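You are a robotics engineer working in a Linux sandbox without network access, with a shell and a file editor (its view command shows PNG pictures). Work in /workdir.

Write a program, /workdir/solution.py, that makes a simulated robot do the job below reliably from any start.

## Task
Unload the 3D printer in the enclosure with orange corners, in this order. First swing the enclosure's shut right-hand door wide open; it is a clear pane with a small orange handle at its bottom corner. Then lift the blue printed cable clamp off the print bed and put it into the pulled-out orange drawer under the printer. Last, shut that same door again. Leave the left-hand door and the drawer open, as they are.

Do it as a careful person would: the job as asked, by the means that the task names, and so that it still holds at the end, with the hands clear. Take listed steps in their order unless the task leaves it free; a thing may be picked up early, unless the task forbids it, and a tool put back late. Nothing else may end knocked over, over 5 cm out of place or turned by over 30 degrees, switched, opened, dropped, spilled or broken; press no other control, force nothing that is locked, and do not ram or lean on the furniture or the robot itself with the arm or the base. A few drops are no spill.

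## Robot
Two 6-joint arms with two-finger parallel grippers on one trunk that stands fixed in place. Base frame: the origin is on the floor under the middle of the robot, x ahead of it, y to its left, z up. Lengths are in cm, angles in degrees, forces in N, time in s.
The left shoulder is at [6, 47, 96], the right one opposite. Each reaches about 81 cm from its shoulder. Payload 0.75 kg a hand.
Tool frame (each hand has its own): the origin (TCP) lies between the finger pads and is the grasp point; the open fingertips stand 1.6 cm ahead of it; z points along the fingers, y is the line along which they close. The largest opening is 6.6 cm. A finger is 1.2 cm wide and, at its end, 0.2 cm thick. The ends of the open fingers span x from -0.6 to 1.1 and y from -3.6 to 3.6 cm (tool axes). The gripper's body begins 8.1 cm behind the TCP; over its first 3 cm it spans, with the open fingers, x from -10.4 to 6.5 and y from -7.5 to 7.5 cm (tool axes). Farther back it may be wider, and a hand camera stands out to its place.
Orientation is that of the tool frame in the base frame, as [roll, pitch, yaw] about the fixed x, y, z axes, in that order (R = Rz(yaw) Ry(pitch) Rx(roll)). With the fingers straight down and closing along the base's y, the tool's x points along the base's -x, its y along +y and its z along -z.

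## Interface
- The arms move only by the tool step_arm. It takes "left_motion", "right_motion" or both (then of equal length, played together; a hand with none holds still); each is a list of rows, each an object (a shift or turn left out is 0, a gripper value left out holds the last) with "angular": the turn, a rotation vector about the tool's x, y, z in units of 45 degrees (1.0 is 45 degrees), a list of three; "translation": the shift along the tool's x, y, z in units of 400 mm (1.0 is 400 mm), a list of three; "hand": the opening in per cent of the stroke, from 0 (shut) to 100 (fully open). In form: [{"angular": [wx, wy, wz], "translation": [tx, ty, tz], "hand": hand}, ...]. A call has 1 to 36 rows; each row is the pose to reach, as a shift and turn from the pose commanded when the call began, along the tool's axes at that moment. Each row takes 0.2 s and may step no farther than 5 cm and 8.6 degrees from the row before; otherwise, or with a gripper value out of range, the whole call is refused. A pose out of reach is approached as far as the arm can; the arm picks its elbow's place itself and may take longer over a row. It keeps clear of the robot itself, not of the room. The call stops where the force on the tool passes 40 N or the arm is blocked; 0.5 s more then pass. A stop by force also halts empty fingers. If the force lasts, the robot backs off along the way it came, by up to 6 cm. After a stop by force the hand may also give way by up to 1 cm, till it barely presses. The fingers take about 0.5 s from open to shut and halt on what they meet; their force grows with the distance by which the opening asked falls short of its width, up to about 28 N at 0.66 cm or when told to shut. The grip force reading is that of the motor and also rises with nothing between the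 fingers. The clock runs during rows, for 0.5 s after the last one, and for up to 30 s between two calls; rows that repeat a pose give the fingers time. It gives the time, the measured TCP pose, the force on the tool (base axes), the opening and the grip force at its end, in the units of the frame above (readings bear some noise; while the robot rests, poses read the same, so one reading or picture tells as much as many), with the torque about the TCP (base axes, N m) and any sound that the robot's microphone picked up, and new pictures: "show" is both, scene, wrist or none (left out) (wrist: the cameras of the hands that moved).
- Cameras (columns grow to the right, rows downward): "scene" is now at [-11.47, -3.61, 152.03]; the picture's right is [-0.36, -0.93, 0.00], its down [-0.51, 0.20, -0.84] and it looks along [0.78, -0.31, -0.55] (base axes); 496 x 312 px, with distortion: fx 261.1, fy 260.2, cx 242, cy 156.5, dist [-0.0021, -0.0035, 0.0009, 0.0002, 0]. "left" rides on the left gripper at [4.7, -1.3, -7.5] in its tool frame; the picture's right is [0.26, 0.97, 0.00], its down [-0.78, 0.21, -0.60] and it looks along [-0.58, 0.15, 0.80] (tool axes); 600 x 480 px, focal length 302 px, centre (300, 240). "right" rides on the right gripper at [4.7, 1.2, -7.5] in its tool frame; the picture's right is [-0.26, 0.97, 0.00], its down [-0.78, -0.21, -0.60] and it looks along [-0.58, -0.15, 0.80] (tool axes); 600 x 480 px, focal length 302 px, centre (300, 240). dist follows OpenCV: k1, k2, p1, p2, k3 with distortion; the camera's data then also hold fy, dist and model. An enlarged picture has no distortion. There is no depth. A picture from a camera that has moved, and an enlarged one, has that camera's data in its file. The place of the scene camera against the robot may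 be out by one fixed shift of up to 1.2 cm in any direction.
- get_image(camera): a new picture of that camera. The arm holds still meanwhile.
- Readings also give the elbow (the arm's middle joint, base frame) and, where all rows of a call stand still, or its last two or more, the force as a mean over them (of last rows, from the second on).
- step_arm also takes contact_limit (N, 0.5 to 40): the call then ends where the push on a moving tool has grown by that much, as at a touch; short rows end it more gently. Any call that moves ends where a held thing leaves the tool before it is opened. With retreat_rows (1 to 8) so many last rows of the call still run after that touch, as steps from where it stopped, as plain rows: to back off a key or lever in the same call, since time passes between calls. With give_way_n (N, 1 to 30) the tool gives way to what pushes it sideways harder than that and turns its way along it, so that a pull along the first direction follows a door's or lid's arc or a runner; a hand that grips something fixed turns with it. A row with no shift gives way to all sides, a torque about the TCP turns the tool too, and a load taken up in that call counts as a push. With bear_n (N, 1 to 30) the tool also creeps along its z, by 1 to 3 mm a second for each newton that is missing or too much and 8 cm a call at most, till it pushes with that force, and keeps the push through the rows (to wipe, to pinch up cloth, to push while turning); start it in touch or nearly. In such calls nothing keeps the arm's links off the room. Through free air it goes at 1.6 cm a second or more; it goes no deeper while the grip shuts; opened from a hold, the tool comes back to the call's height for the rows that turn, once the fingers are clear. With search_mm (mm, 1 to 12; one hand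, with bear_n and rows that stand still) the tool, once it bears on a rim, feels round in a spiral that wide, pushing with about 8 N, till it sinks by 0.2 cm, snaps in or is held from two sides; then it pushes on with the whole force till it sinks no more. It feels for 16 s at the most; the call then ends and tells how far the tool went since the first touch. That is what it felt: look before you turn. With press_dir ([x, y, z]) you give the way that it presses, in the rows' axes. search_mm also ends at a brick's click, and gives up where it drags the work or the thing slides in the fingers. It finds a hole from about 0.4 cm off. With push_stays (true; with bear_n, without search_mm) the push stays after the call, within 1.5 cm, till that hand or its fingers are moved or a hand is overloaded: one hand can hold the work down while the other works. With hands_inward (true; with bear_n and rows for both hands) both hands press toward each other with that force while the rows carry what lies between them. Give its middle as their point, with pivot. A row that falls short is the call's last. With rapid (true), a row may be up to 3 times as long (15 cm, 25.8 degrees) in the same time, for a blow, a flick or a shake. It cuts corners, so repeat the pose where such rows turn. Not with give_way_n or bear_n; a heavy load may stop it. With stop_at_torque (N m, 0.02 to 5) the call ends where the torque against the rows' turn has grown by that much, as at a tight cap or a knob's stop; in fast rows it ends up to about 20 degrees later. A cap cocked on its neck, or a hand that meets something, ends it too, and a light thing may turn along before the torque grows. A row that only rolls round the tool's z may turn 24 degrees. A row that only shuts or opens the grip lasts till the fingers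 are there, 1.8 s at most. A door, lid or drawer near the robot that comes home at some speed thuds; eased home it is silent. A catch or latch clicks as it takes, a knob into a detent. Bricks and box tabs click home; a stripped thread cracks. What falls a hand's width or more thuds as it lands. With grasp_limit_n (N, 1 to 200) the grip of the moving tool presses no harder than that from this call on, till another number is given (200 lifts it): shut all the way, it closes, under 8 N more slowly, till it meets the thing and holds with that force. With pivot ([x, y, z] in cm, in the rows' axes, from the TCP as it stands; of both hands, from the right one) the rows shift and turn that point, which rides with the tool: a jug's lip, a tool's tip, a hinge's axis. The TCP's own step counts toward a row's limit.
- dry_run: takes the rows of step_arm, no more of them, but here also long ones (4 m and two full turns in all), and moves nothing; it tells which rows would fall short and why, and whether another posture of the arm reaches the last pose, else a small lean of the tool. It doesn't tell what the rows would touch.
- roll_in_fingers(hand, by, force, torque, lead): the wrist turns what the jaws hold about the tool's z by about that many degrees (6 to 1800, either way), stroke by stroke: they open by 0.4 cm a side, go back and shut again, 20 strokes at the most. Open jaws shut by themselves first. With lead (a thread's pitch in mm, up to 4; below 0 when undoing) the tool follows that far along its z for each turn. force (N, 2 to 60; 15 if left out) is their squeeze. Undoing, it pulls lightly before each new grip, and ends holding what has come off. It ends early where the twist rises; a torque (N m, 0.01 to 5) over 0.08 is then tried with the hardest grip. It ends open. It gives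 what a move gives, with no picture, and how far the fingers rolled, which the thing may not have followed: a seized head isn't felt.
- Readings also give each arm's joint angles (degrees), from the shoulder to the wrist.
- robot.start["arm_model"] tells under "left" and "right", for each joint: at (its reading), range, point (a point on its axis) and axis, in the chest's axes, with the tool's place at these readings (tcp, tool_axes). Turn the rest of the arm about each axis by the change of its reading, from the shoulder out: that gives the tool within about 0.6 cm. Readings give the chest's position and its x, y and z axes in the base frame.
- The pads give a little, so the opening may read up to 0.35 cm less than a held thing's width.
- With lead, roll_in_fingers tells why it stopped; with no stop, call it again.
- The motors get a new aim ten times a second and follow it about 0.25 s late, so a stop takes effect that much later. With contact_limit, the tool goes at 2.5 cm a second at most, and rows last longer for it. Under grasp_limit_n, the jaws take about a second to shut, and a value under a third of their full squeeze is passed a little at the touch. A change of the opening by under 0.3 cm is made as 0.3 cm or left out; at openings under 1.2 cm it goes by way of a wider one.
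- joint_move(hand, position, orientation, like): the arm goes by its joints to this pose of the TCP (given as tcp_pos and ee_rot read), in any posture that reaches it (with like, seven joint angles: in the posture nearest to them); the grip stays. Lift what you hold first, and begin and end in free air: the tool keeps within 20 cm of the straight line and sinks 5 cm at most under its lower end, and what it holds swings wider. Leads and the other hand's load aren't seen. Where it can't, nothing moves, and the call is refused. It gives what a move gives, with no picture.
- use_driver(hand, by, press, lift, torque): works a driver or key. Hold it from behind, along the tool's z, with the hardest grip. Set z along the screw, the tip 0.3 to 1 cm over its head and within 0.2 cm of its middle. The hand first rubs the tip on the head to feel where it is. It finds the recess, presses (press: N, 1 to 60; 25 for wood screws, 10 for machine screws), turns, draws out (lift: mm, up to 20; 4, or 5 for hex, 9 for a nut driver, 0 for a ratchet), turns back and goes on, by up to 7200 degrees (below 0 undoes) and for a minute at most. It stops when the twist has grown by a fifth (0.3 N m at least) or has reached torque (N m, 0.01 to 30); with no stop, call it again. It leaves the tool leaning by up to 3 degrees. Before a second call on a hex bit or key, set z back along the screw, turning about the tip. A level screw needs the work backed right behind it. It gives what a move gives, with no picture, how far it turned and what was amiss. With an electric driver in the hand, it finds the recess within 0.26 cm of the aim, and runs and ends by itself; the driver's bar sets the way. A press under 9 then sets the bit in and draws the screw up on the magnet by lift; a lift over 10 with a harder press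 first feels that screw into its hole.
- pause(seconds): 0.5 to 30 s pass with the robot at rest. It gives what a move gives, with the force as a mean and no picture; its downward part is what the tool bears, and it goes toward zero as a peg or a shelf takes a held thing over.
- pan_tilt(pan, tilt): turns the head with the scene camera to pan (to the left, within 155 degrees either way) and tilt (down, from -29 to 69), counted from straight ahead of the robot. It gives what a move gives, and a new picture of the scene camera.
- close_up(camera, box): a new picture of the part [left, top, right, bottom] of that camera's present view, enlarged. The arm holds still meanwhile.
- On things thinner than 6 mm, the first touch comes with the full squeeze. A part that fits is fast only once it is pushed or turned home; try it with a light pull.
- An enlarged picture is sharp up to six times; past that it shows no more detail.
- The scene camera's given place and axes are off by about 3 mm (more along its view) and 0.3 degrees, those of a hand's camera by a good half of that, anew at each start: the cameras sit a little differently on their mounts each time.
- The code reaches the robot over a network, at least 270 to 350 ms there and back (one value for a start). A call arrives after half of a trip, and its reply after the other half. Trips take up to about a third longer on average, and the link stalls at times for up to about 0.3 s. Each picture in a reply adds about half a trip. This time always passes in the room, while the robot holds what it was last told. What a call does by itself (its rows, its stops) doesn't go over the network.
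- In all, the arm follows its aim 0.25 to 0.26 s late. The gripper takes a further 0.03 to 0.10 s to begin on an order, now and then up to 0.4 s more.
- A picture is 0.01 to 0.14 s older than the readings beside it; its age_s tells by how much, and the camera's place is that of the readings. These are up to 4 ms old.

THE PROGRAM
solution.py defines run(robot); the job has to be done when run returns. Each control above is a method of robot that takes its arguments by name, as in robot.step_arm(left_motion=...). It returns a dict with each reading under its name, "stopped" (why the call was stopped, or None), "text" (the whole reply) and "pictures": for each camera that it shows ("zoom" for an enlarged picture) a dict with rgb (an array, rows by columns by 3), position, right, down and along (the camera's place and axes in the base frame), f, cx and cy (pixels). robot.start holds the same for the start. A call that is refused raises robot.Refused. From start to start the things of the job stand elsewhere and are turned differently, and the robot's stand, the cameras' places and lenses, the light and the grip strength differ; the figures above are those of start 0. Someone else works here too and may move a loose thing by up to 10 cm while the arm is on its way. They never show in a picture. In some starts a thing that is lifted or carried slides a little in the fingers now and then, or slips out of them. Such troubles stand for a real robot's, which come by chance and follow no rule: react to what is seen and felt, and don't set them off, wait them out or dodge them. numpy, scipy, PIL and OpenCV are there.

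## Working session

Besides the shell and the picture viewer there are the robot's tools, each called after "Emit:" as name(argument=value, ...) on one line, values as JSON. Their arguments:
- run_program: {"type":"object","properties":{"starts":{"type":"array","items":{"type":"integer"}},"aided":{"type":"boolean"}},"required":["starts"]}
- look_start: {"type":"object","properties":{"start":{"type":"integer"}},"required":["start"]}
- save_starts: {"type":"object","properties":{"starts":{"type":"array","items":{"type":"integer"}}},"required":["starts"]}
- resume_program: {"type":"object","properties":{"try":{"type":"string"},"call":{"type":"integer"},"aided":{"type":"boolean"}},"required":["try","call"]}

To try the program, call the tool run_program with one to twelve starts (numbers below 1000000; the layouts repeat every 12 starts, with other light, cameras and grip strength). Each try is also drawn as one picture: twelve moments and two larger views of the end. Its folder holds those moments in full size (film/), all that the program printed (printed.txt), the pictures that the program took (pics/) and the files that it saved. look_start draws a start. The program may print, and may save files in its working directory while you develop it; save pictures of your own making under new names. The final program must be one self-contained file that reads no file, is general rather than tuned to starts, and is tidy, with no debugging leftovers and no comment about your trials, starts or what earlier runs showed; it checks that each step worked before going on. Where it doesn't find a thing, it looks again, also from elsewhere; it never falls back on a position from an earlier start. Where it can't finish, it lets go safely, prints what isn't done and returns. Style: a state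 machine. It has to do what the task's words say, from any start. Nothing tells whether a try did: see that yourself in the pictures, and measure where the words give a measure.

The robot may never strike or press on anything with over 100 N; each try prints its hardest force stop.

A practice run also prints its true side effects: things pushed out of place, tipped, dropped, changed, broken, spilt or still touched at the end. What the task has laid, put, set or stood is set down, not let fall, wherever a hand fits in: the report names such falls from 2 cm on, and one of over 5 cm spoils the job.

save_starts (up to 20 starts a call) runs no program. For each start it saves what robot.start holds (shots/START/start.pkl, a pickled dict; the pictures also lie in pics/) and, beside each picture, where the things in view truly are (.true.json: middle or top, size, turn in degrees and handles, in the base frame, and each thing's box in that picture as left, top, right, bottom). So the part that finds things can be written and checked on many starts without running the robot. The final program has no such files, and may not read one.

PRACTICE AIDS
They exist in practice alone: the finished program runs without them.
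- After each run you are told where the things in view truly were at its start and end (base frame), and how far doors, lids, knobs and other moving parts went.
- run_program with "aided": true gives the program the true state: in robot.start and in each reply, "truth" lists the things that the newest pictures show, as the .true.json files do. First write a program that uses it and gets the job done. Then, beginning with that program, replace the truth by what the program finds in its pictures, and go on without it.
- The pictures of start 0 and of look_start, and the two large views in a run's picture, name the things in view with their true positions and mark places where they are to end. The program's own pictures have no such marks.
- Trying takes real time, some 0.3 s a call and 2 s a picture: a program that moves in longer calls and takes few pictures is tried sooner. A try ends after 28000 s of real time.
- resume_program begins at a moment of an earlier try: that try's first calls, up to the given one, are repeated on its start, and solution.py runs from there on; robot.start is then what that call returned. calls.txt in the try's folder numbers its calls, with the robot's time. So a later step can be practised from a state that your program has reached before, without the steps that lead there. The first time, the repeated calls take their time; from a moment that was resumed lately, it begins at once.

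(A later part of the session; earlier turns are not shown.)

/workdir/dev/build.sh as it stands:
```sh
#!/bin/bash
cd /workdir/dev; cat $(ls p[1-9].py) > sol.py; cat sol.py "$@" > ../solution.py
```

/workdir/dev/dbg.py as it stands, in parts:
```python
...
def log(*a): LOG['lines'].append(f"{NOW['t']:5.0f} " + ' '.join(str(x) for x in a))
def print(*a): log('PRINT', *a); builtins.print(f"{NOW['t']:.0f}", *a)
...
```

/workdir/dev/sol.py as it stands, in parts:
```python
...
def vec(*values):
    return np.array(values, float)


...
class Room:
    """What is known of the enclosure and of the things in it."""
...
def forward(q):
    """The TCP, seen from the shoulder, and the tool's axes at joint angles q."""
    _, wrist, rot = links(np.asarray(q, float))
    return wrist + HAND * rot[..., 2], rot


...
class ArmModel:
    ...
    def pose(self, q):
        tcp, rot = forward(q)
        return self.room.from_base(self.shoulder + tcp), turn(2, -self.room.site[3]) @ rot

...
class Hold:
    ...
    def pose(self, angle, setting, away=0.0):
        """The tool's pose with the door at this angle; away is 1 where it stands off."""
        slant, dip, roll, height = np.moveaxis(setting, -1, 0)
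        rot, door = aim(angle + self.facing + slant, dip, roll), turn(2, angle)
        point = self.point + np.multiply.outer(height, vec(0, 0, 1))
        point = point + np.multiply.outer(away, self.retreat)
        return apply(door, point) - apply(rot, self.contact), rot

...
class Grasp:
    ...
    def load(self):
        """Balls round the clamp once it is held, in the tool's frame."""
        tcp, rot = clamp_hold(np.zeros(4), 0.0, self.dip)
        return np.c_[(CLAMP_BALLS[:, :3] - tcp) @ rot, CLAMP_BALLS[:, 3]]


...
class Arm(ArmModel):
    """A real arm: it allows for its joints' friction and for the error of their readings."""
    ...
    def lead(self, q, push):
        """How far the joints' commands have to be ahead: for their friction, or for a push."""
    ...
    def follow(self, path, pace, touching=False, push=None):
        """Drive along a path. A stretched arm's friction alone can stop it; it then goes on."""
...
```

Emit:
run_program(starts=[2,3,7,8], aided=true)

```text
start 2: the program ran to its end; ended at 272 s after 96 calls; force stops 0; side effects: none; picture: runs/012_start2/film.png
truly, at the start (base frame, cm): orange enclosure right door middle [49.4, -8.9, 114.6], turned to 0.0 degrees (shut 0.0, open 130.0); blue cable clamp middle [58.0, 8.4, 100.5], turned -108.0 degrees; orange tool drawer middle [45.3, -7.4, 84.0], slid to 13.0 (shut 0.0, open 16.0); orange enclosure left door middle [39.1, 27.4, 114.6], turned to 105.0 degrees (shut 0.0, open 130.0); orange enclosure printer dial middle [52.7, 8.4, 96.9], turned to -50.0 degrees (shut -50.0, open 50.0); orange enclosure printer stop key middle [52.1, -3.8, 95.8], slid to -0.0 (shut 0.0, open 0.2); orange enclosure printer start key middle [53.6, -3.8, 97.4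], slid to -0.0 (shut 0.0, open 0.2); orange enclosure power button middle [49.0, 27.7, 97.9], slid to -0.0 (shut 0.0, open 0.3); black enclosure left door middle [44.3, -51.1, 123.0], turned to 99.0 degrees (shut 0.0, open 130.0); hex key middle [41.0, -7.2, 83.3], turned -86.0 degrees; stubby screwdriver middle [47.5, -7.2, 84.7], turned -95.0 degrees; black enclosure power button middle [53.6, -50.0, 102.6], slid to -0.0 (shut 0.0, open 0.3); pink nozzle label middle [56.4, -47.4, 136.6], turned -90.0 degrees; textured steel sheet middle [65.2, -0.1, 99.5], turned -90.0 degrees; orange enclosure print bed middle [66.0, -0.1, 98.9], slid to -15.0 (shut -15.0, open 5.0)
truly, at the end (base frame, cm): orange enclosure right door middle [49.4, -8.9, 114.6], turned to -0.0 degrees (shut 0.0, open 130.0); blue cable clamp middle [43.8, -8.1, 84.0], turned -162.0 degrees; orange tool drawer middle [45.3, -7.4, 84.0], slid to 13.0 (shut 0.0, open 16.0); orange enclosure left door middle [39.1, 27.4, 114.6], turned to 105.0 degrees (shut 0.0, open 130.0); black enclosure left door middle [44.3, -51.1, 123.0], turned to 99.0 degrees (shut 0.0, open 130.0); black enclosure power button middle [53.6, -50.0, 102.6], slid to -0.0 (shut 0.0, open 0.3); orange enclosure power button middle [49.0, 27.7, 97.9], slid to -0.0 (shut 0.0, open 0.3)
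truly, parts that move: orange enclosure right door turns from 0 (shut) to 130 (open) degrees: 0 at the start, 0 to 127 on the way, -0 at the end; orange tool drawer slides from 0 (shut) to 160 (open) mm: 130 at the start, 130 to 130 on the way, 130 at the end; orange enclosure left door turns from 0 (shut) to 130 (open) degrees: 105 at the start, 105 to 105 on the way, 105 at the end; orange enclosure printer dial turns from -50 (shut) to 50 (open) degrees: -50 at the start, -50 to -50 on the way, -50 at the end; orange enclosure printer stop key slides from 0 (shut) to 2 (open) mm: -0 at the start, -0 to -0 on the way, -0 at the end; orange enclosure printer start key slides from 0 (shut) to 2 (open) mm: -0 at the start, -0 to -0 on the way, -0 at the end; orange enclosure power button slides from 0 (shut) to 3 (open) mm: -0 at the start, -0 to -0 on the way, -0 at the end; black enclosure left door turns from 0 (shut) to 130 (open) degrees: 99 at the start, 99 to 99 on the way, 99 at the end
131 Setback in PICK_CLAMP: the clamp is no longer where it was
271 Done: the clamp is in the drawer and the door is shut.

start 3: the program ran to its end; ended at 255 s after 90 calls; force stops 0; side effects: none; picture: runs/012_start3/film.png
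truly, at the start (base frame, cm): orange enclosure right door middle [49.4, -8.9, 114.6], turned to 0.0 degrees (shut 0.0, open 130.0); blue cable clamp middle [58.9, -4.6, 100.5], turned -43.0 degrees; orange tool drawer middle [45.3, -7.4, 84.0], slid to 13.0 (shut 0.0, open 16.0); orange enclosure left door middle [39.1, 27.4, 114.6], turned to 105.0 degrees (shut 0.0, open 130.0); orange enclosure power button middle [49.0, 27.7, 97.9], slid to -0.0 (shut 0.0, open 0.3); black enclosure left door middle [44.3, -51.1, 123.0], turned to 99.0 degrees (shut 0.0, open 130.0); hex key middle [41.0, -7.2, 83.3], turned -86.0 degrees; stubby screwdriver middle [47.5, -7.2, 84.7], turned -95.0 degrees; black enclosure power button middle [53.6, -50.0, 102.6], slid to -0.0 (shut 0.0, open 0.3); pink nozzle label middle [56.4, -47.4, 136.6], turned -90.0 degrees; orange enclosure printer dial middle [52.7, 8.4, 96.9], turned to -50.0 degrees (shut -50.0, open 50.0)
truly, at the end (base frame, cm): orange enclosure right door middle [49.4, -8.9, 114.6], turned to 0.0 degrees (shut 0.0, open 130.0); blue cable clamp middle [45.9, -12.2, 84.6], turned -123.0 degrees; orange tool drawer middle [45.3, -7.4, 84.0], slid to 13.03 (shut 0.0, open 16.0); orange enclosure left door middle [39.1, 27.4, 114.6], turned to 105.0 degrees (shut 0.0, open 130.0); black enclosure left door middle [44.3, -51.1, 123.0], turned to 99.0 degrees (shut 0.0, open 130.0); black enclosure power button middle [53.6, -50.0, 102.6], slid to -0.0 (shut 0.0, open 0.3); orange enclosure power button middle [49.0, 27.7, 97.9], slid to -0.0 (shut 0.0, open 0.3); black enclosure printer dial middle [56.9, -69.8, 101.4], turned to -50.0 degrees (shut -50.0, open 50.0)
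truly, parts that move: orange enclosure right door turns from 0 (shut) to 130 (open) degrees: 0 at the start, 0 to 126.6 on the way, 0 at the end; orange tool drawer slides from 0 (shut) to 160 (open) mm: 130 at the start, 130 to 130.3 on the way, 130.3 at the end; orange enclosure left door turns from 0 (shut) to 130 (open) degrees: 105 at the start, 105 to 105 on the way, 105 at the end; orange enclosure power button slides from 0 (shut) to 3 (open) mm: -0 at the start, -0 to -0 on the way, -0 at the end; black enclosure left door turns from 0 (shut) to 130 (open) degrees: 99 at the start, 99 to 99 on the way, 99 at the end; black enclosure power button slides from 0 (shut) to 3 (open) mm: -0 at the start, -0 to -0 on the way, -0 at the end; orange enclosure printer dial turns from -50 (shut) to 50 (open) degrees: -50 at the start, -50 to -50 on the way, -50 at the end; black enclosure printer dial turns from -50 (shut) to 50 (open) degrees: -50 at the start, -50 to -50 on the way, -50 at the end
115 Setback in PICK_CLAMP: the clamp is no longer where it was
254 Done: the clamp is in the drawer and the door is shut.

start 7: the program ran to its end; ended at 201 s after 111 calls; force stops 1, the hardest at 40 N; side effects: none; picture: runs/012_start7/film.png
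truly, at the start (base frame, cm): orange enclosure right door middle [49.4, 1.1, 114.6], turned to 0.0 degrees (shut 0.0, open 130.0); blue cable clamp middle [60.2, 11.7, 100.5], turned 26.0 degrees; orange tool drawer middle [45.3, 2.6, 84.0], slid to 13.0 (shut 0.0, open 16.0); orange enclosure left door middle [39.1, 37.4, 114.6], turned to 105.0 degrees (shut 0.0, open 130.0); orange enclosure printer stop key middle [52.1, 6.2, 95.8], slid to -0.0 (shut 0.0, open 0.2); orange enclosure printer start key middle [53.6, 6.2, 97.4], slid to -0.0 (shut 0.0, open 0.2); orange enclosure printer dial middle [52.7, 18.4, 96.9], turned to -50.0 degrees (shut -50.0, open 50.0); black enclosure left door middle [44.3, -41.1, 123.0], turned to 99.0 degrees (shut 0.0, open 130.0); hex key middle [41.0, 2.8, 83.3], turned -86.0 degrees; stubby screwdriver middle [47.5, 2.8, 84.7], turned -95.0 degrees; orange enclosure power button middle [49.0, 37.7, 97.9], slid to -0.0 (shut 0.0, open 0.3); black enclosure power button middle [53.6, -40.0, 102.6], slid to -0.0 (shut 0.0, open 0.3); textured steel sheet middle [65.2, 9.9, 99.5], turned -90.0 degrees; orange enclosure print bed middle [66.0, 9.9, 98.9], slid to -15.0 (shut -15.0, open 5.0); pink nozzle label middle [56.4, -37.4, 136.6], turned -90.0 degrees
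truly, at the end (base frame, cm): orange enclosure right door middle [49.4, 1.1, 114.6], turned to -0.0 degrees (shut 0.0, open 130.0); blue cable clamp middle [60.2, 11.7, 100.5], turned 26.0 degrees; orange tool drawer middle [45.3, 2.6, 84.0], slid to 13.0 (shut 0.0, open 16.0); black enclosure left door middle [44.3, -41.1, 123.0], turned to 99.0 degrees (shut 0.0, open 130.0); orange enclosure left door middle [39.1, 37.4, 114.6], turned to 105.0 degrees (shut 0.0, open 130.0); black enclosure power button middle [53.6, -40.0, 102.6], slid to -0.0 (shut 0.0, open 0.3); black enclosure printer dial middle [56.8, -59.8, 101.4], turned to -50.0 degrees (shut -50.0, open 50.0); pink nozzle label middle [56.4, -37.4, 136.6], turned -90.0 degrees
truly, parts that move: orange enclosure right door turns from 0 (shut) to 130 (open) degrees: 0 at the start, 0 to 1.2 on the way, -0 at the end; orange tool drawer slides from 0 (shut) to 160 (open) mm: 130 at the start, 130 to 130 on the way, 130 at the end; orange enclosure left door turns from 0 (shut) to 130 (open) degrees: 105 at the start, 105 to 105 on the way, 105 at the end; orange enclosure printer stop key slides from 0 (shut) to 2 (open) mm: -0 at the start, -0 to -0 on the way, -0 at the end; orange enclosure printer start key slides from 0 (shut) to 2 (open) mm: -0 at the start, -0 to -0 on the way, -0 at the end; orange enclosure printer dial turns from -50 (shut) to 50 (open) degrees: -50 at the start, -50 to -50 on the way, -50 at the end; black enclosure left door turns from 0 (shut) to 130 (open) degrees: 99 at the start, 99 to 99 on the way, 99 at the end; orange enclosure power button slides from 0 (shut) to 3 (open) mm: -0 at the start, -0 to -0 on the way, -0 at the end
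56 Setback in PULL_DOOR: the right arm stopped in row 2 (right hand): the force on the tool passed its limit at 40 N (the readings are from after the stop); the commanded pose is now the measured one
88 Setback in PULL_DOOR: the right arm stopped in row 2 (right hand): the arm was blocked (hand on something outside); the commanded pose is now the measured one
117 Setback in PULL_DOOR: the right arm stopped in row 2 (right hand): the arm was blocked (hand on something outside); the commanded pose is now the measured one
151 Setback in PULL_DOOR: the right arm stopped in row 2 (right hand): the arm was blocked (hand on something outside); the commanded pose is now the measured one
180 Setback in PULL_DOOR: the right arm stopped in row 2 (right hand): the arm was blocked (hand on something outside); the commanded pose is now the measured one
200 Not done: opening the door wide, stowing the clamp, shutting the door

start 8: the program ran to its end; ended at 295 s after 115 calls; force stops 2, the hardest at 40 N; side effects: tower b left door was changed; picture: runs/012_start8/film.png
truly, at the start (base frame, cm): orange enclosure right door middle [44.4, -13.9, 114.6], turned to 0.0 degrees (shut 0.0, open 130.0); blue cable clamp middle [58.7, -0.5, 100.5], turned 58.0 degrees; orange tool drawer middle [40.3, -12.4, 84.0], slid to 13.0 (shut 0.0, open 16.0); orange enclosure left door middle [34.1, 22.4, 114.6], turned to 105.0 degrees (shut 0.0, open 130.0); black enclosure left door middle [39.3, -56.1, 123.0], turned to 99.0 degrees (shut 0.0, open 130.0); orange enclosure power button middle [44.0, 22.7, 97.9], slid to -0.0 (shut 0.0, open 0.3); black enclosure power button middle [48.6, -55.0, 102.6], slid to -0.0 (shut 0.0, open 0.3); pink nozzle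 label middle [51.4, -52.4, 136.6], turned -90.0 degrees; hex key middle [36.0, -12.2, 83.3], turned -86.0 degrees; stubby screwdriver middle [42.5, -12.2, 84.7], turned -95.0 degrees; filament feed tube middle [70.3, -20.2, 129.8]; orange enclosure printer dial middle [47.7, 3.4, 96.9], turned to -50.0 degrees (shut -50.0, open 50.0); textured steel sheet middle [60.2, -5.1, 99.5], turned -90.0 degrees
truly, at the end (base frame, cm): orange enclosure right door middle [36.0, -31.2, 114.6], turned to 128.2 degrees (shut 0.0, open 130.0); blue cable clamp middle [58.7, -0.5, 100.5], turned 58.0 degrees; orange tool drawer middle [40.3, -12.4, 84.0], slid to 13.0 (shut 0.0, open 16.0); black enclosure left door middle [39.4, -59.6, 123.0], turned to 78.2 degrees (shut 0.0, open 130.0); orange enclosure left door middle [34.1, 22.4, 114.6], turned to 105.0 degrees (shut 0.0, open 130.0); pink nozzle label middle [51.4, -52.4, 136.6], turned -90.0 degrees; orange enclosure power button middle [44.0, 22.7, 97.9], slid to -0.0 (shut 0.0, open 0.3); black enclosure power button middle [48.6, -55.0, 102.6], slid to -0.0 (shut 0.0, open 0.3)
truly, parts that move: orange enclosure right door turns from 0 (shut) to 130 (open) degrees: 0 at the start, 0 to 130 on the way, 128.2 at the end; orange tool drawer slides from 0 (shut) to 160 (open) mm: 130 at the start, 130 to 130 on the way, 130 at the end; orange enclosure left door turns from 0 (shut) to 130 (open) degrees: 105 at the start, 105 to 105 on the way, 105 at the end; black enclosure left door turns from 0 (shut) to 130 (open) degrees: 99 at the start, 78.2 to 99 on the way, 78.2 at the end; orange enclosure power button slides from 0 (shut) to 3 (open) mm: -0 at the start, -0 to -0 on the way, -0 at the end; black enclosure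 power button slides from 0 (shut) to 3 (open) mm: -0 at the start, -0 to -0 on the way, -0 at the end; orange enclosure printer dial turns from -50 (shut) to 50 (open) degrees: -50 at the start, -50 to -50 on the way, -50 at the end; orange enclosure printer stop key slides from 0 (shut) to 2 (open) mm: -0 at the start, -0 to -0 on the way, -0 at the end
126 Setback in PICK_CLAMP: the clamp is no longer where it was
144 Setback in PICK_CLAMP: the clamp is no longer where it was
163 Setback in PICK_CLAMP: the clamp is no longer where it was
167 Setback in RECOVER: the right arm stopped in row 9 (right hand): the force on the tool passed its limit at 40 N (the readings are from after the stop); the commanded pose is now the measured one
191 Setback in PICK_CLAMP: the clamp is no longer where it was
224 Setback in PICK_CLAMP: the clamp is no longer where it was
242 Setback in PICK_CLAMP: the clamp is no longer where it was
277 Setback in PICK_CLAMP: the right arm stopped in row 29 (right hand): the force on the tool passed its limit at 40 N (the readings are from after the stop); the commanded pose is now the measured one
295 Not done: stowing the clamp, shutting the door
```

```bash
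cd /workdir; sed -n '/== PULL_DOOR/,$p' runs/012_start7/log.txt | cut -c1-200 | sed 's/TRUE clamp.*door/door/' | head -75
```

```text
   15 == PULL_DOOR  door 0.0
   15   swing right [[20.0, 22.0, -90.0, 0.74], [-10.0, 22.0, -90.0, 0.74]] 1.26 cpu 0.0
   15   route 10 len 65 gap 3.2 cpu 0.1
   20   l p=[-30.88  47.57  48.62] miss=[-1.49 -9.13 29.88] e=42 up=0 trim=[ 1.2  1.2 -1.2] F=[  1.  -0. -18.] w=6.6 
   20   route 9 len 168 gap 3.6 cpu 0.1
   28   r p=[-7.84 16.44 10.05] miss=[0.16 0.44 0.05] e=30 up=1 trim=[-0.03 -0.32  0.07] F=[-12. -28.  -7.] w=6.6 
   28   fit 7 [-0.47  0.11 -0.49  0.72  0.6   0.58] 182 0.9
   28   calib site [ 49.61 -10.04  93.11  -0.1 ] off [-0.06 -0.13 -0.07 -0.84  0.58 -0.22] mount [ 0.01  0.02  0.02  0.   -0.01 -0.01] chi 0.6
   30   grip 4.0 -> 4.0
   30   route 10 len 32 gap 2.5 cpu 0.1
   34   r p=[-7.25 20.59  2.16] miss=[-0.06 -0.33  0.16] e=60 up=1 trim=[ 0.03  0.   -0.08] F=[2. 5. 5.] w=4.0 
   34   fit 8 [ 0.13 -0.02 -0.11  0.4  -0.06 -0.07] 108 0.88
   34   calib site [49.9  -9.92 92.87  0.02] off [-0.08 -0.    0.18 -1.09  0.4  -0.1 ] mount [-0.14  0.06  0.16  0.04  0.02  0.03] chi 5.2
   34   grip 4.0 -> 4.0
   38   r p=[-4.44 20.97  1.37] miss=[ 0.06  0.05 -0.04] e=53 up=1 trim=[-0.03 -0.05 -0.05] F=[-11. -22.   3.] w=4.0 
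   38   fit 9 [-0.01 -0.02  0.04 -0.01 -0.06 -0.16] 106 0.88
   38   calib site [49.87 -9.9  92.95  0.09] off [-0.14 -0.05  0.13 -0.96  0.11 -0.38] mount [-0.06  0.07  0.11  0.02  0.02  0.02] chi 4.8
   40   grip 2.6 -> 2.6
   42   r p=[-2.82 20.99  0.94] miss=[-0.12  0.08 -0.06] e=50 up=1 trim=[ 0.09 -0.13  0.01] F=[-14. -25.   3.] w=2.6 
   44   grip 0 -> 1.23
   45   r p=[-2.84 21.03  1.02] miss=[-0.09 -0.01  0.05] e=50 up=1 trim=[ 0.09 -0.13  0.01] F=[15. 15. -2.] w=1.23 T-6.0
   46   r p=[-2.89 21.04  1.02] miss=[-0.14  0.    0.05] e=50 up=1 trim=[ 0.09 -0.13  0.01] F=[19. 17. -1.] w=1.23 T-10.0
   48   r p=[-2.94 21.08  1.  ] miss=[-0.19  0.04  0.03] e=50 up=1 trim=[ 0.09 -0.13  0.01] F=[ 10. -19.  -0.] w=1.23 T-14.0
   49   r p=[-2.93 21.09  1.01] miss=[-0.18  0.05  0.04] e=50 up=1 trim=[ 0.09 -0.13  0.01] F=[20. -5.  2.] w=1.23 T-18.0
   50   r p=[-2.94 21.1   1.01] miss=[-0.19  0.06  0.04] e=50 up=1 trim=[ 0.09 -0.13  0.01] F=[ 15. -32.  -0.] w=1.23 T-22.0
   52   r p=[-2.86 21.03  1.02] miss=[-0.11 -0.01  0.05] e=50 up=1 trim=[ 0.09 -0.13  0.01] F=[ 6. -6. -1.] w=1.25 T-26.0
   53   r p=[-2.89 21.06  1.03] miss=[-0.14  0.02  0.06] e=50 up=1 trim=[ 0.09 -0.13  0.01] F=[  4. -16.   1.] w=1.25 T-30.0
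   55   r p=[-2.9  21.08  1.03] miss=[-0.15  0.04  0.06] e=50 up=1 trim=[ 0.09 -0.13  0.01] F=[  2. -31.   1.] w=1.25 T-34.0
   56 STOP stopped in row 2 (right hand): the force on the tool passed its limit at 40 N (the readings are from after the stop); the commanded pose is now the measured one
   56   r p=[-2.81 21.02  1.02] miss=[-0.07 -0.02  0.05] e=50 up=1 trim=[0. 0. 0.] F=[-1. -2. -1.] w=1.25 T-38.0
   56 PRINT Setback in PULL_DOOR: the right arm stopped in row 2 (right hand): the force on the tool passed its limit at 40 N (the readings are from after the stop); the commanded pose is now the meas
   56 == RECOVER  door 0.0
   58   grip 2.8 -> 2.75
   62   r p=[-6.39 19.73  4.71] miss=[-0.15 -0.03  1.03] e=62 up=0 trim=[0. 0. 0.] F=[11. 24. -5.] w=2.75 T
   62   setting 10 1.49
   62   fit 11 [ 0.01 -0.    0.03  0.    0.   -1.07] 26 0.48
   62   door 1.5  door -0.0
   62 == PULL_DOOR  door -0.0
   62   swing right [[20.0, 22.0, -90.0, 0.74], [-10.0, 22.0, -90.0, 0.74]] 1.27 cpu 0.0
   64   grip 4.0 -> 4.05
   64   route 2 len 3 gap 2.2 cpu 0.0
   66   r p=[-7.88 20.66  2.66] miss=[-0.14 -0.06  0.66] e=62 up=1 trim=[ 0.14  0.06 -0.66] F=[2. 5. 5.] w=4.05 
   66   fit 12 [-0.01  0.03 -0.16  0.4  -0.13  0.19] 72 0.83
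   66   calib site [49.91 -9.93 92.87  0.15] off [-0.15 -0.01  0.14 -0.96  0.12 -0.43] mount [-0.1   0.04  0.09  0.04  0.05  0.05] chi 8.3
   66   fit 13 [ 0.    0.   -0.03 -0.    0.   -1.33] 54 0.96
   66   grip 4.0 -> 4.05
   70   r p=[-4.59 21.26  1.31] miss=[-0.03  0.36 -0.09] e=54 up=1 trim=[ 0.17 -0.29 -0.57] F=[ -9. -20.   2.] w=4.05 
   71   r p=[-4.59 20.67  2.27] miss=[-0.04 -0.23  0.87] e=56 up=0 trim=[ 0.21 -0.04 -0.83] F=[11. 24. -6.] w=4.05 
   73   r p=[-4.34 20.92  1.11] miss=[ 0.21  0.02 -0.29] e=55 up=1 trim=[ 0.1  -0.12 -0.54] F=[ -9. -21.   2.] w=4.05 
   74   r p=[-4.54 20.99  2.3 ] miss=[0.01 0.09 0.9 ] e=55 up=0 trim=[ 0.09 -0.19 -0.81] F=[10. 26. -5.] w=4.05 
   74   fit 14 [ 0.07 -0.04 -0.08  0.49 -0.37  0.09] 47 0.92
   74   calib site [49.94 -9.94 92.82  0.18] off [-0.15  0.    0.25 -0.99  0.04 -0.45] mount [-0.09  0.06  0.12  0.04  0.06  0.06] chi 10.9
   74   fit 15 [-0.    0.02  0.02  0.    0.   -0.06] 59 0.95
   77   grip 2.6 -> 2.65
   79   r p=[-2.86 20.91  0.89] miss=[-0.13  0.   -0.11] e=52 up=1 trim=[ 0.22 -0.19 -0.7 ] F=[-14. -25.   3.] w=2.62 
   81   grip 0 -> 1.2
   82   r p=[-2.82 20.99  1.01] miss=[-0.02  0.02  0.02] e=52 up=1 trim=[ 0.22 -0.19 -0.7 ] F=[8. 5. 0.] w=1.2 T-6.0
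   83   r p=[-2.86 21.01  0.99] miss=[-0.05  0.04  0.  ] e=52 up=1 trim=[ 0.22 -0.19 -0.7 ] F=[14.  5.  2.] w=1.18 T-10.0
   84   r p=[-3.01 21.03  0.98] miss=[-0.21  0.06 -0.01] e=53 up=1 trim=[ 0.22 -0.19 -0.7 ] F=[20. 10.  2.] w=1.18 T-14.0
   86   r p=[-3.03 21.04  0.99] miss=[-0.23  0.07  0.  ] e=53 up=1 trim=[ 0.22 -0.19 -0.7 ] F=[20. -4.  1.] w=1.18 T-18.0
   87   r p=[-3.27 21.01  0.98] miss=[-0.47  0.04 -0.01] e=54 up=1 trim=[ 0.22 -0.19 -0.7 ] F=[28.  3.  3.] w=1.2 T-22.0
   88 STOP stopped in row 2 (right hand): the arm was blocked (hand on something outside); the commanded pose is now the measured one
   88   r p=[-3.27 20.9   1.  ] miss=[-0.47 -0.07  0.01] e=54 up=1 trim=[0. 0. 0.] F=[-2. -2.  0.] w=1.2 T-26.0
   88 PRINT Setback in PULL_DOOR: the right arm stopped in row 2 (right hand): the arm was blocked (hand on something outside); the commanded pose is now the measured one
   88 == RECOVER  door 1.2
   90   grip 2.7 -> 2.7
   94   r p=[-6.75 19.55  3.66] miss=[0.   0.01 0.23] e=65 up=0 trim=[0. 0. 0.] F=[10. 24. -5.] w=2.7 T
   94   setting 16 1.5
   94   fit 17 [ 0.01 -0.01  0.03  0.    0.   -1.09] 27 0.5
   94   door 1.5  door -0.0
   94 == PULL_DOOR  door -0.0
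   94   swing right [[20.0, 22.0, -90.0, 0.74], [-10.0, 22.0, -90.0, 0.74]] 1.27 cpu 0.0
   97   grip 4.0 -> 4.0
   97   route 2 len 4 gap 2.5 cpu 0.0
   98   r p=[-7.5  20.78  2.35] miss=[0.23 0.07 0.34] e=62 up=1 trim=[-0.23 -0.07 -0.35] F=[ -6. -21.   2.] w=4.0 
```

```bash
cd /workdir; sed -n '/== FIND_CLAMP/,$p' runs/012_start8/log.txt | cut -c1-200 | grep -v 'sightings\|setting\|grasp left' | sed 's/TRUE clamp.*door/door/' | head -60
```

```text
  107 == FIND_CLAMP  door 129.0
  107   route 10 len 107 gap 1.6 cpu 0.1
  115   r p=[-26.97 -16.75  12.75] miss=[ 0.85  5.83 -2.87] e=133 up=0 trim=[-1.2 -1.2  1.2] F=[ 4. -2. -8.] w=6.58 
  115   fit 16 [ 0.22 -0.1   0.   -0.   -0.   -2.89] 79 0.63
  115   clamp [ 13.89  24.22   6.5  150.  ] -> [ 14.11  24.12   6.5  147.11] overlap 0.83 -> 0.90  door 129.0
  115 == PICK_CLAMP  door 129.0
  115   grasp right score -0.1 gap 2.0 skew 48 dip 40
  115   place [ -4.74   8.25  -9.9  -16.  ] score 3.5 gap 1.5 dip 56 tilt 16 cpu 3.1
  115   grip 6.6 -> 6.58
  115   route 2 len 131 gap 3.8 cpu 0.0
  126   r p=[-41.95  15.21  -6.06] miss=[-52.1   -9.   -19.29] e=110 up=1 trim=[1.2 1.2 1.2] F=[  4. -11.   4.] w=6.58 
  126   fit 18 [-0.02  0.    0.01 -0.14  0.09  0.01] 53 0.74
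  126   fit 19 [-0.09  0.01  0.07 -0.11  0.17 -0.  ] 54 0.75
  126   calib site [ 44.33 -24.38  93.1    0.23] off [ 0.21 -0.31  0.04  0.9  -0.67 -1.37] mount [ 0.11  0.01 -0.03 -0.04  0.01 -0.02] chi 6.2
  126   fit 20 [0. 0. 0. 0. 0. 0.] 0 0.0
  126   clamp [ 14.11  24.12   6.5  147.11] -> [ 14.11  24.12   6.5  147.11] overlap 0.00 -> 0.00  door 129.0
  126 PRINT Setback in PICK_CLAMP: the clamp is no longer where it was
  126 == RECOVER  door 129.0
  126   grip 6.6 -> 6.58
  130   r p=[-53.64 -21.1    6.03] miss=[ -9.22 -35.99   8.03] e=124 up=0 trim=[1.2 1.2 1.2] F=[ 4.  0. -6.] w=6.58 T
  130   fit 22 [-0.    0.01 -0.02 -0.   -0.    0.2 ] 38 0.73
  130   door 128.2  door 129.0
  130 == FIND_CLAMP  door 129.0
  130   route 7 len 200 gap 3.2 cpu 0.1
  136   r p=[-47.59 -15.39  10.21] miss=[-19.67   7.12  -5.36] e=127 up=0 trim=[ 1.2 -1.2  1.2] F=[-11.   4.   1.] w=6.58 
  136   fit 24 [ 0.23 -0.1   0.   -0.   -0.   -3.03] 78 0.62
  136   clamp [ 13.88  24.22   6.5  150.  ] -> [ 14.11  24.12   6.5  146.97] overlap 0.83 -> 0.91  door 129.0
  136 == PICK_CLAMP  door 129.0
  136   grasp right score -0.1 gap 2.0 skew 48 dip 40
  136   place [ -4.73   8.25  -9.9  -16.  ] score 3.5 gap 1.5 dip 56 tilt 16 cpu 2.7
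  136   grip 6.6 -> 6.58
  136   route 7 len 181 gap 3.2 cpu 0.1
  144   r p=[-42.97 -16.63   4.7 ] miss=[-53.12 -40.84  -8.53] e=144 up=1 trim=[1.2 1.2 1.2] F=[-9. -2.  2.] w=6.58 
  144   fit 26 [ 0.12 -0.03 -0.19 -0.54 -0.29 -0.05] 110 0.85
  144   calib site [ 44.46 -24.34  92.88   0.28] off [ 0.19 -0.17  0.2   0.67 -1.   -1.07] mount [ 0.14 -0.03 -0.01 -0.16  0.   -0.03] chi 9.8
  144   fit 27 [0. 0. 0. 0. 0. 0.] 0 0.0
  144   clamp [ 14.11  24.12   6.5  146.97] -> [ 14.11  24.12   6.5  146.97] overlap 0.00 -> 0.00  door 129.0
  144 PRINT Setback in PICK_CLAMP: the clamp is no longer where it was
  144 == RECOVER  door 129.0
  144   grip 6.6 -> 6.58
  144   fit 29 [-0.    0.   -0.02 -0.   -0.    0.2 ] 39 0.75
  144   door 128.2  door 129.0
  144 == FIND_CLAMP  door 129.0
  144   route 7 len 194 gap 2.7 cpu 0.1
  152   r p=[-36.03 -13.85  15.74] miss=[-7.95  8.68 -0.05] e=130 up=0 trim=[ 1.2  -1.2   1.02] F=[-8.  1.  7.] w=6.58 
  152   fit 31 [ 0.22 -0.09  0.   -0.   -0.   -2.79] 78 0.62
  152   clamp [ 13.89  24.22   6.5  150.  ] -> [ 14.11  24.13   6.5  147.21] overlap 0.83 -> 0.90  door 129.0
  152 == PICK_CLAMP  door 129.0
  152   grasp right score -0.1 gap 2.0 skew 48 dip 40
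  152   place [ -4.74   8.25  -9.9  -16.  ] score 3.5 gap 1.5 dip 56 tilt 16 cpu 3.0
  152   grip 6.6 -> 6.58
  152   route 2 len 169 gap -1.1 cpu 0.0
  163   r p=[-9.96 13.21  6.1 ] miss=[-20.1  -10.99  -7.13] e=121 up=1 trim=[1.2 1.2 1.2] F=[-9. -9.  1.] w=6.58 
  163   fit 33 [-0.17  0.01  0.07  0.21 -0.58 -0.2 ] 187 0.96
  163   calib site [ 44.28 -24.39  92.84   0.14] off [ 0.25 -0.09  0.26  0.76 -0.88 -0.94] mount [ 0.14  0.01 -0.01 -0.04  0.07  0.03] chi 14.8
  163   fit 34 [0. 0. 0. 0. 0. 0.] 0 0.0
  163   clamp [ 14.11  24.13   6.5  147.21] -> [ 14.11  24.13   6.5  147.21] overlap 0.00 -> 0.00  door 129.0
  163 PRINT Setback in PICK_CLAMP: the clamp is no longer where it was
  163 == RECOVER  door 129.0
  163   grip 6.6 -> 6.58
```

```bash
cd /workdir; sed -n 1,40p runs/012_start7/calls.txt | cut -c1-330; ls runs/012_start7 runs/012_start7/pics | head -30
```

```text
1 2.4 s pan_tilt
2 3.0 s close_up
3 8.2 s step_arm
4 14.6 s step_arm
5 15.0 s close_up
6 15.8 s close_up
7 16.6 s close_up
8 17.6 s close_up
9 19.7 s step_arm
10 27.7 s step_arm
11 28.1 s get_image
12 30.1 s step_arm
13 34.4 s step_arm
14 34.8 s get_image
15 37.9 s step_arm
16 38.2 s get_image
17 40.3 s step_arm
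18 42.2 s step_arm
19 43.9 s step_arm
20 45.1 s step_arm
21 46.5 s step_arm
22 47.7 s step_arm
23 49.0 s step_arm
24 50.2 s step_arm
25 52.0 s step_arm
26 53.3 s step_arm
27 54.6 s step_arm
28 55.9 s step_arm
29 57.6 s step_arm
30 61.5 s step_arm
31 61.9 s close_up
32 64.3 s step_arm
33 65.8 s step_arm
34 66.1 s get_image
35 69.5 s step_arm
36 71.0 s step_arm
37 73.1 s step_arm
38 74.5 s step_arm
39 74.9 s get_image
40 76.7 s step_arm
runs/012_start7:
calls.txt
film
film.png
log.pkl
log.txt
pics
printed.txt
solution.py

runs/012_start7/pics:
000_left.json
000_left.png
000_right.json
000_right.png
000_scene.json
000_scene.png
001_scene.json
001_scene.png
002_zoom.json
002_zoom.png
007_zoom.json
007_zoom.png
008_zoom.json
008_zoom.png
009_zoom.json
009_zoom.png
010_zoom.json
010_zoom.png
015_right.json
```

```bash
cd /workdir/dev; python3 - <<'EOF'
import pickle,numpy as np
np.set_printoptions(precision=1,suppress=True,linewidth=200)
for r,ts in (('012_start7',(0,21,44,57)),('012_start8',(95,137,0,0))):
    M=pickle.load(open(f'/workdir/runs/{r}/log.pkl','rb'))['moves']
    for m in M:
        if ts[0]<=m['t']<=ts[1] or ts[2]<=m['t']<=ts[3]:
            print(r,m['hand'],round(m['t']),'from',m['q0'],'to',m['q'],'goal',m['goal'],'cmd-q',m['cmd']-m['q'])
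EOF
head -12 /workdir/runs/012_start7/log.txt | cut -c1-200;  sed -n '/== WIDEN/,/== FIND_CLAMP/p' /workdir/runs/012_start8/log.txt | cut -c1-200 | head -30
```

```text
012_start7 left 8 from [-59.8  18.4  43.8  -0.2 118.3 -59.8] to [ 11.  -25.4  42.3 -40.3 116.8   1.3] goal [  0. -45. 115.   0. 100.   0.] cmd-q [-10.8 -20.1  73.   40.6 -17.1  -1. ]
012_start7 right 15 from [ 59.6  14.3  50.3  -0.  116.2  59.6] to [ -3.  -45.6 115.6   1.9  99.6  -2.6] goal [  0. -45. 115.   0. 100.   0.] cmd-q [ 2.8  0.1 -0.3 -1.6  0.1  2.3]
012_start7 left 20 from [ 11.  -25.4  42.3 -40.3 116.8   1.3] to [ 19.2 -25.5  41.7 -47.7 118.9   2.5] goal [  0. -45. 115.   0. 100.   0.] cmd-q [-13.6 -18.7  75.5  46.9 -22.4   2.7]
012_start7 right 45 from [ 65.5  54.3  49.7 -71.8  43.4  -2.2] to [ 65.6  54.2  50.  -72.3  43.5  -1.8] goal [ 65.5  54.3  49.7 -71.8  43.4  -2.2] cmd-q [ 1.8 -1.1  0.1  0.6 -0.7 -0.2]
012_start7 right 46 from [ 65.6  54.2  50.  -72.3  43.5  -1.8] to [ 65.7  54.1  50.2 -72.3  43.5  -1.9] goal [ 65.5  54.3  49.7 -71.8  43.4  -2.2] cmd-q [ 3.1 -1.   0.1  0.9 -1.  -0.1]
012_start7 right 48 from [ 65.7  54.1  50.2 -72.3  43.5  -1.9] to [ 65.7  54.1  50.  -71.7  43.4  -2.4] goal [ 65.5  54.3  49.7 -71.8  43.4  -2.2] cmd-q [ 4.5 -1.   0.3  0.5 -1.3  0.5]
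012_start7 right 49 from [ 65.7  54.1  50.  -71.7  43.4  -2.4] to [ 65.7  54.1  50.1 -72.1  43.4  -1.9] goal [ 65.5  54.3  49.7 -71.8  43.4  -2.2] cmd-q [ 5.8 -1.1  0.4  1.1 -1.6 -0.1]
012_start7 right 50 from [ 65.7  54.1  50.1 -72.1  43.4  -1.9] to [ 65.7  54.1  49.9 -71.7  43.4  -2.2] goal [ 65.5  54.3  49.7 -71.8  43.4  -2.2] cmd-q [ 7.2 -1.   0.6  1.  -1.9  0.2]
012_start7 right 52 from [ 65.7  54.1  49.9 -71.7  43.4  -2.2] to [ 65.6  54.   50.  -71.6  43.3  -2.1] goal [ 65.5  54.3  49.7 -71.8  43.4  -2.2] cmd-q [ 8.7 -1.   0.6  1.  -2.1  0.2]
012_start7 right 53 from [ 65.6  54.   50.  -71.6  43.3  -2.1] to [ 65.6  54.1  49.7 -71.   43.5  -2.8] goal [ 65.5  54.3  49.7 -71.8  43.4  -2.2] cmd-q [10.  -1.   1.   0.7 -2.6  0.9]
012_start7 right 55 from [ 65.6  54.1  49.7 -71.   43.5  -2.8] to [ 65.6  54.2  49.6 -71.   43.6  -2.9] goal [ 65.5  54.3  49.7 -71.8  43.4  -2.2] cmd-q [11.4 -1.1  1.2  0.9 -3.   0.9]
012_start7 right 56 from [ 65.6  54.2  49.6 -71.   43.6  -2.9] to [ 65.5  54.1  49.5 -70.4  43.5  -3.2] goal [ 65.5  54.3  49.7 -71.8  43.4  -2.2] cmd-q [ 0. -0.  0. -0.  0.  0.]
012_start8 right 98 from [ 83.9  17.3 103.  -57.7  93.9 -52.6] to [ 69.2 -35.1 157.2 -73.6  65.9 -64. ] goal [ 69.3 -35.  157.1 -73.4  66.  -64. ] cmd-q [-0.2 -0.7  0.2 -0.1 -0.3 -0.5]
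012_start8 right 106 from [ 69.2 -35.1 157.2 -73.7  66.  -63.9] to [ 90.2 -49.9 163.2 -63.4  86.7 -64.5] goal [ 90.7 -49.8 163.  -63.3  86.9 -64.7] cmd-q [ 0.8 -0.7  0.2  0.5  0.7 -0.1]
012_start8 right 107 from [ 90.2 -49.9 163.2 -63.4  86.7 -64.5] to [ 90.3 -50.4 163.5 -61.3  87.7 -62.4] goal [ -0.2 -54.6 124.9  -1.1 100.7   1.5] cmd-q [-90.   -3.8 -39.4  60.5  13.5  64.8]
012_start8 right 115 from [ 90.3 -50.4 163.5 -61.3  87.7 -62.4] to [ 77.9 -46.6 133.3 -31.8 105.4  15.8] goal [ -0.2 -54.6 124.9  -1.1 100.7   1.5] cmd-q [-90.3  -9.6 -11.3  33.2  -1.  -25.4]
012_start8 right 126 from [ 77.9 -46.6 133.3 -31.8 105.4  15.8] to [114.   21.  109.6 -42.1  67.8  39.2] goal [ 51.7  43.8  36.1 -32.7  61.5  43.8] cmd-q [-62.2  17.5 -65.9   8.3  -8.6   6.6]
012_start8 right 130 from [114.   21.  109.6 -42.1  67.8  39.2] to [175.1  -9.9 123.9  -1.1 106.6  17.9] goal [117.5  17.4 105.7 -39.1  75.4  36.4] cmd-q [-59.8  25.5 -21.1 -38.  -30.2  15. ]
012_start8 right 136 from [175.1  -9.9 123.9  -1.1 106.6  17.9] to [162.2 -25.  127.1 -13.2 112.6  45.6] goal [ -0.2 -54.7 125.   -0.9 100.7   1.4] cmd-q [-154.1  -27.    -5.2   11.2  -12.   -36.5]
    0 == SURVEY 
    0   fit 0 [-0.25  0.43  0.01  0.    0.   -0.23] 62 0.73
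    2   setting 1 104.1
    2   route 11 len 132 gap 3.2 cpu 0.1
    8   l p=[-30.85  47.33  48.8 ] miss=[-1.02 -9.11 29.77] e=42 up=0 trim=[ 1.06  1.2  -1.2 ] F=[ 4.  0. 16.] w=6.6 
    8   route 8 len 125 gap 3.4 cpu 0.1
   15   r p=[-29.58 -37.67  18.9 ] miss=[-0.13 -0.11 -0.13] e=116 up=0 trim=[0.13 0.11 0.13] F=[5. 2. 8.] w=6.6 
   15   fit 2 [-0.45 -0.26  0.29 -0.01  0.   -0.01] 154 0.82
   15   setting 3 104.48
   15   setting 4 -12.81
   15   setting 5 0.18
   15   fit 6 [-0.    0.    0.    0.    0.   -0.11] 53 0.98
   72 == WIDEN_DOOR  TRUE clamp [14.3 24.1  7.5] yaw 148 tilt 0 door 59.9
   72   swing right [[0.0, 27.0, 180.0, 6.0], [-45.0, 27.0, 180.0, 6.0]] 1.32 cpu 0.6
   77   grip 6.6 -> 6.58
   77   route 14 len 87 gap 2.6 cpu 0.3
   83   r p=[-23.29  12.21   6.22] miss=[0.13 0.02 0.22] e=96 up=1 trim=[-0.14  0.02  0.03] F=[  0. -14.  -0.] w=6.58 
   86   r p=[-18.23   9.52   5.98] miss=[-0.14  0.1  -0.02] e=103 up=0 trim=[-0.   -0.08  0.03] F=[ 0. 16. -3.] w=6.58 
   88   grip 2.8 -> 2.78
   98   r p=[-16.06 -12.58   6.  ] miss=[ 0.01 -0.03  0.  ] e=157 up=0 trim=[-0.   -0.08  0.03] F=[ 2. 13. -2.] w=2.78 T
  101   grip 6.6 -> 6.58
  106   r p=[-20.7  -16.44   5.95] miss=[ 0.08 -0.16 -0.05] e=163 up=0 trim=[-0.08  0.09  0.08] F=[ 6. 12. -1.] w=6.58 
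  106   route 10 len 113 gap 1.2 cpu 0.1
  107   r p=[-21.04 -17.14   5.38] miss=[  6.78   5.44 -10.24] e=164 up=1 trim=[-1.2 -1.2  1.2] F=[0. 6. 2.] w=6.58 
  107   setting 13 127.97
  107   fit 14 [-0.    0.   -0.02 -0.   -0.    0.2 ] 37 0.71
  107   door 128.2  TRUE clamp [14.3 24.1  7.5] yaw 148 tilt 0 door 129.0
  107 == FIND_CLAMP  TRUE clamp [14.3 24.1  7.5] yaw 148 tilt 0 door 129.0
```

```bash
cd /workdir/dev; grep -n ' 10[0-9]\.[0-9] s' ../runs/012_start8/calls.txt; cat > e6.py <<'EOF'


def run(robot):
    import pickle
    np.set_printoptions(precision=2, suppress=True, linewidth=200)
    room = Room((49.87, -9.9, 92.95, 0.09)); arm = Arm(robot, 'right', room); arm.opening = 0
    print(list(robot.start.keys()))
    arm.offsets = vec(-0.14, -0.05, 0.13, -0.96, 0.11, -0.38)
    # the command is at the lead for rising joints
    q = arm.q
    arm.rising[:] = 1; arm.rising[2] = 0
    tcp, rot = forward(arm.reading + arm.lead(q, None)); arm.command = (tcp, rot)
    for force in range(6, 39, 4):
        try: arm.follow([q, q], 1.0, True, vec(-force, 0, 0))
        except Setback as e: print(e)
        extra = [l for l in arm.reply['text'].split('\n') if not l.startswith(('left_', 'right_', 'chest', 'head', 't:'))]
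        print(force, arm.pose(arm.q)[0], arm.force, arm.reply['right_ft_torque'], extra)
    print(list(arm.reply.keys()))
EOF
./build.sh e6.py
```

```text
37:37 100.6 s step_arm
38:38 105.8 s step_arm
39:39 107.0 s step_arm
40:40 107.5 s close_up
41:41 109.5 s step_arm
```

Emit:
resume_program(try="012_start7", call=19, aided=true)

```text
start 7: the program ran to its end; ended at 57 s after 9 calls; force stops 2, the hardest at 40 N; side effects: tower a right door is still touched; picture: runs/013_start7/film.png
truly, at the start (base frame, cm): orange enclosure right door middle [49.4, 1.1, 114.6], turned to 0.0 degrees (shut 0.0, open 130.0); blue cable clamp middle [60.2, 11.7, 100.5], turned 26.0 degrees; orange tool drawer middle [45.3, 2.6, 84.0], slid to 13.0 (shut 0.0, open 16.0); orange enclosure left door middle [39.1, 37.4, 114.6], turned to 105.0 degrees (shut 0.0, open 130.0); orange enclosure printer stop key middle [52.1, 6.2, 95.8], slid to -0.0 (shut 0.0, open 0.2); orange enclosure printer start key middle [53.6, 6.2, 97.4], slid to -0.0 (shut 0.0, open 0.2); orange enclosure printer dial middle [52.7, 18.4, 96.9], turned to -50.0 degrees (shut -50.0, open 50.0); black enclosure left door middle [44.3, -41.1, 123.0], turned to 99.0 degrees (shut 0.0, open 130.0); hex key middle [41.0, 2.8, 83.3], turned -86.0 degrees; stubby screwdriver middle [47.5, 2.8, 84.7], turned -95.0 degrees; orange enclosure power button middle [49.0, 37.7, 97.9], slid to -0.0 (shut 0.0, open 0.3); black enclosure power button middle [53.6, -40.0, 102.6], slid to -0.0 (shut 0.0, open 0.3); textured steel sheet middle [65.2, 9.9, 99.5], turned -90.0 degrees; orange enclosure print bed middle [66.0, 9.9, 98.9], slid to -15.0 (shut -15.0, open 5.0); pink nozzle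 label middle [56.4, -37.4, 136.6], turned -90.0 degrees
truly, at the end (base frame, cm): orange enclosure right door middle [49.0, 1.1, 114.6], turned to 2.2 degrees (shut 0.0, open 130.0); blue cable clamp middle [60.2, 11.7, 100.5], turned 26.0 degrees; orange tool drawer middle [45.3, 2.6, 84.0], slid to 13.0 (shut 0.0, open 16.0); orange enclosure printer stop key middle [52.1, 6.2, 95.8], slid to -0.0 (shut 0.0, open 0.2); orange enclosure printer start key middle [53.6, 6.2, 97.4], slid to -0.0 (shut 0.0, open 0.2); orange enclosure printer dial middle [52.7, 18.4, 96.9], turned to -50.0 degrees (shut -50.0, open 50.0); stubby screwdriver middle [47.5, 2.8, 84.7], turned -95.0 degrees; 0.4 mm nozzle case lid middle [53.9, 17.4, 84.6], turned to -0.0 degrees (shut 0.0, open 150.0); hex key middle [41.0, 2.8, 83.3], turned -86.0 degrees; orange nozzle drawer middle [58.3, 20.5, 84.0], slid to 0.0 (shut 0.0, open 16.0); textured steel sheet middle [65.2, 9.9, 99.5], turned -90.0 degrees; orange enclosure print bed middle [66.0, 9.9, 98.9], slid to -15.0 (shut -15.0, open 5.0); orange enclosure power button middle [49.0, 37.7, 97.9], slid to -0.0 (shut 0.0, open 0.3); orange enclosure left door middle [39.1, 37.4, 114.6], turned to 105.0 degrees (shut 0.0, open 130.0); orange enclosure print head middle [75.8, 2.2, 125.2], slid to 7.8 (shut -11.0, open 11.0); orange enclosure printer gantry middle [79.2, 19.6, 123.0], slid to 19.0 (shut -0.6, open 19.0)
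truly, parts that move: orange enclosure right door turns from 0 (shut) to 130 (open) degrees: 0 at the start, 0 to 2.2 on the way, 2.2 at the end; orange tool drawer slides from 0 (shut) to 160 (open) mm: 130 at the start, 130 to 130 on the way, 130 at the end; orange enclosure left door turns from 0 (shut) to 130 (open) degrees: 105 at the start, 105 to 105 on the way, 105 at the end; orange enclosure printer stop key slides from 0 (shut) to 2 (open) mm: -0 at the start, -0 to -0 on the way, -0 at the end; orange enclosure printer start key slides from 0 (shut) to 2 (open) mm: -0 at the start, -0 to -0 on the way, -0 at the end; orange enclosure printer dial turns from -50 (shut) to 50 (open) degrees: -50 at the start, -50 to -50 on the way, -50 at the end; black enclosure left door turns from 0 (shut) to 130 (open) degrees: 99 at the start, 99 to 99 on the way, 99 at the end; orange enclosure power button slides from 0 (shut) to 3 (open) mm: -0 at the start, -0 to -0 on the way, -0 at the end
170.0, -170.0]"]
22 [-2.93 21.1   1.02] [24.7 -7.1 -0.1] [0.01, -0.74, -0.34] ["right joints allow a turn about the tool's z of: [170.0, -170.0]"]
the right arm stopped in row 2 (right hand): the arm was blocked (hand on something outside); the commanded pose is now the measured one
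26 [-2.85 20.99  1.02] [-2.6 -7.4 -3.2] [0.11, -0.5, -0.56] ["right joints allow a turn about the tool's z of: [170.0, -170.0]", 'stops so far: 1', 'stopped in row 2 (right hand): the arm was blocked (hand on something outside); the commanded pose is now the measured one']
the right arm stopped in row 4 (right hand): the force on the tool passed its limit at 40 N (the readings are from after the stop); the commanded pose is now the measured one
30 [-2.79 21.05  1.02] [3.3 9.7 0.1] [0.1, -0.13, 0.09] ["right joints allow a turn about the tool's z of: [180.0, -170.0]", 'stops so far: 2, the hardest at 40 N', 'stopped in row 4 (right hand): the force on the tool passed its limit at 40 N (the readings are from after the stop); the commanded pose is now the measured one']
the right arm stopped in row 5 (right hand): the arm was blocked (hand on something outside); the commanded pose is now the measured one
34 [-3.58 20.97  1.01] [ -5.5 -10.8  -0.7] [0.15, -0.39, -0.09] ["right joints allow a turn about the tool's z of: [170.0, -170.0]", 'stops so far: 3, the hardest at 40 N', 'stopped in row 5 (right hand): the arm was blocked (hand on something outside); the commanded pose is now the measured one']
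the right arm stopped in row 5 (right hand): the force on the tool passed its limit at 40 N (the readings are from after the stop); the commanded pose is now the measured one
38 [-3.64 21.01  1.04] [-0.6  2.5  0.8] [0.1, -0.33, -0.09] ["right joints allow a turn about the tool's z of: [170.0, -170.0]", 'stops so far: 4, the hardest at 40 N', 'stopped in row 5 (right hand): the force on the tool passed its limit at 40 N (the readings are from after the stop); the commanded pose is now the measured one']
['stopped', 'text', 't', 'left_tcp_pos', 'left_ee_rot', 'left_wrist_force', 'left_ft_torque', 'left_grip_width', 'left_gripper_force', 'left_joint angles', 'left_elbow', 'right_tcp_pos', 'right_ee_rot', 'right_wrist_force', 'right_ft_torque', 'right_grip_width', 'right_gripper_force', 'right_joint angles', 'right_elbow', "right joints allow a turn about the tool's z of", 'chest position', 'chest axes', 'head pan, tilt', 'stops so far', 'stopped in row 5 (right hand)', 'truth', 'pictures']
```

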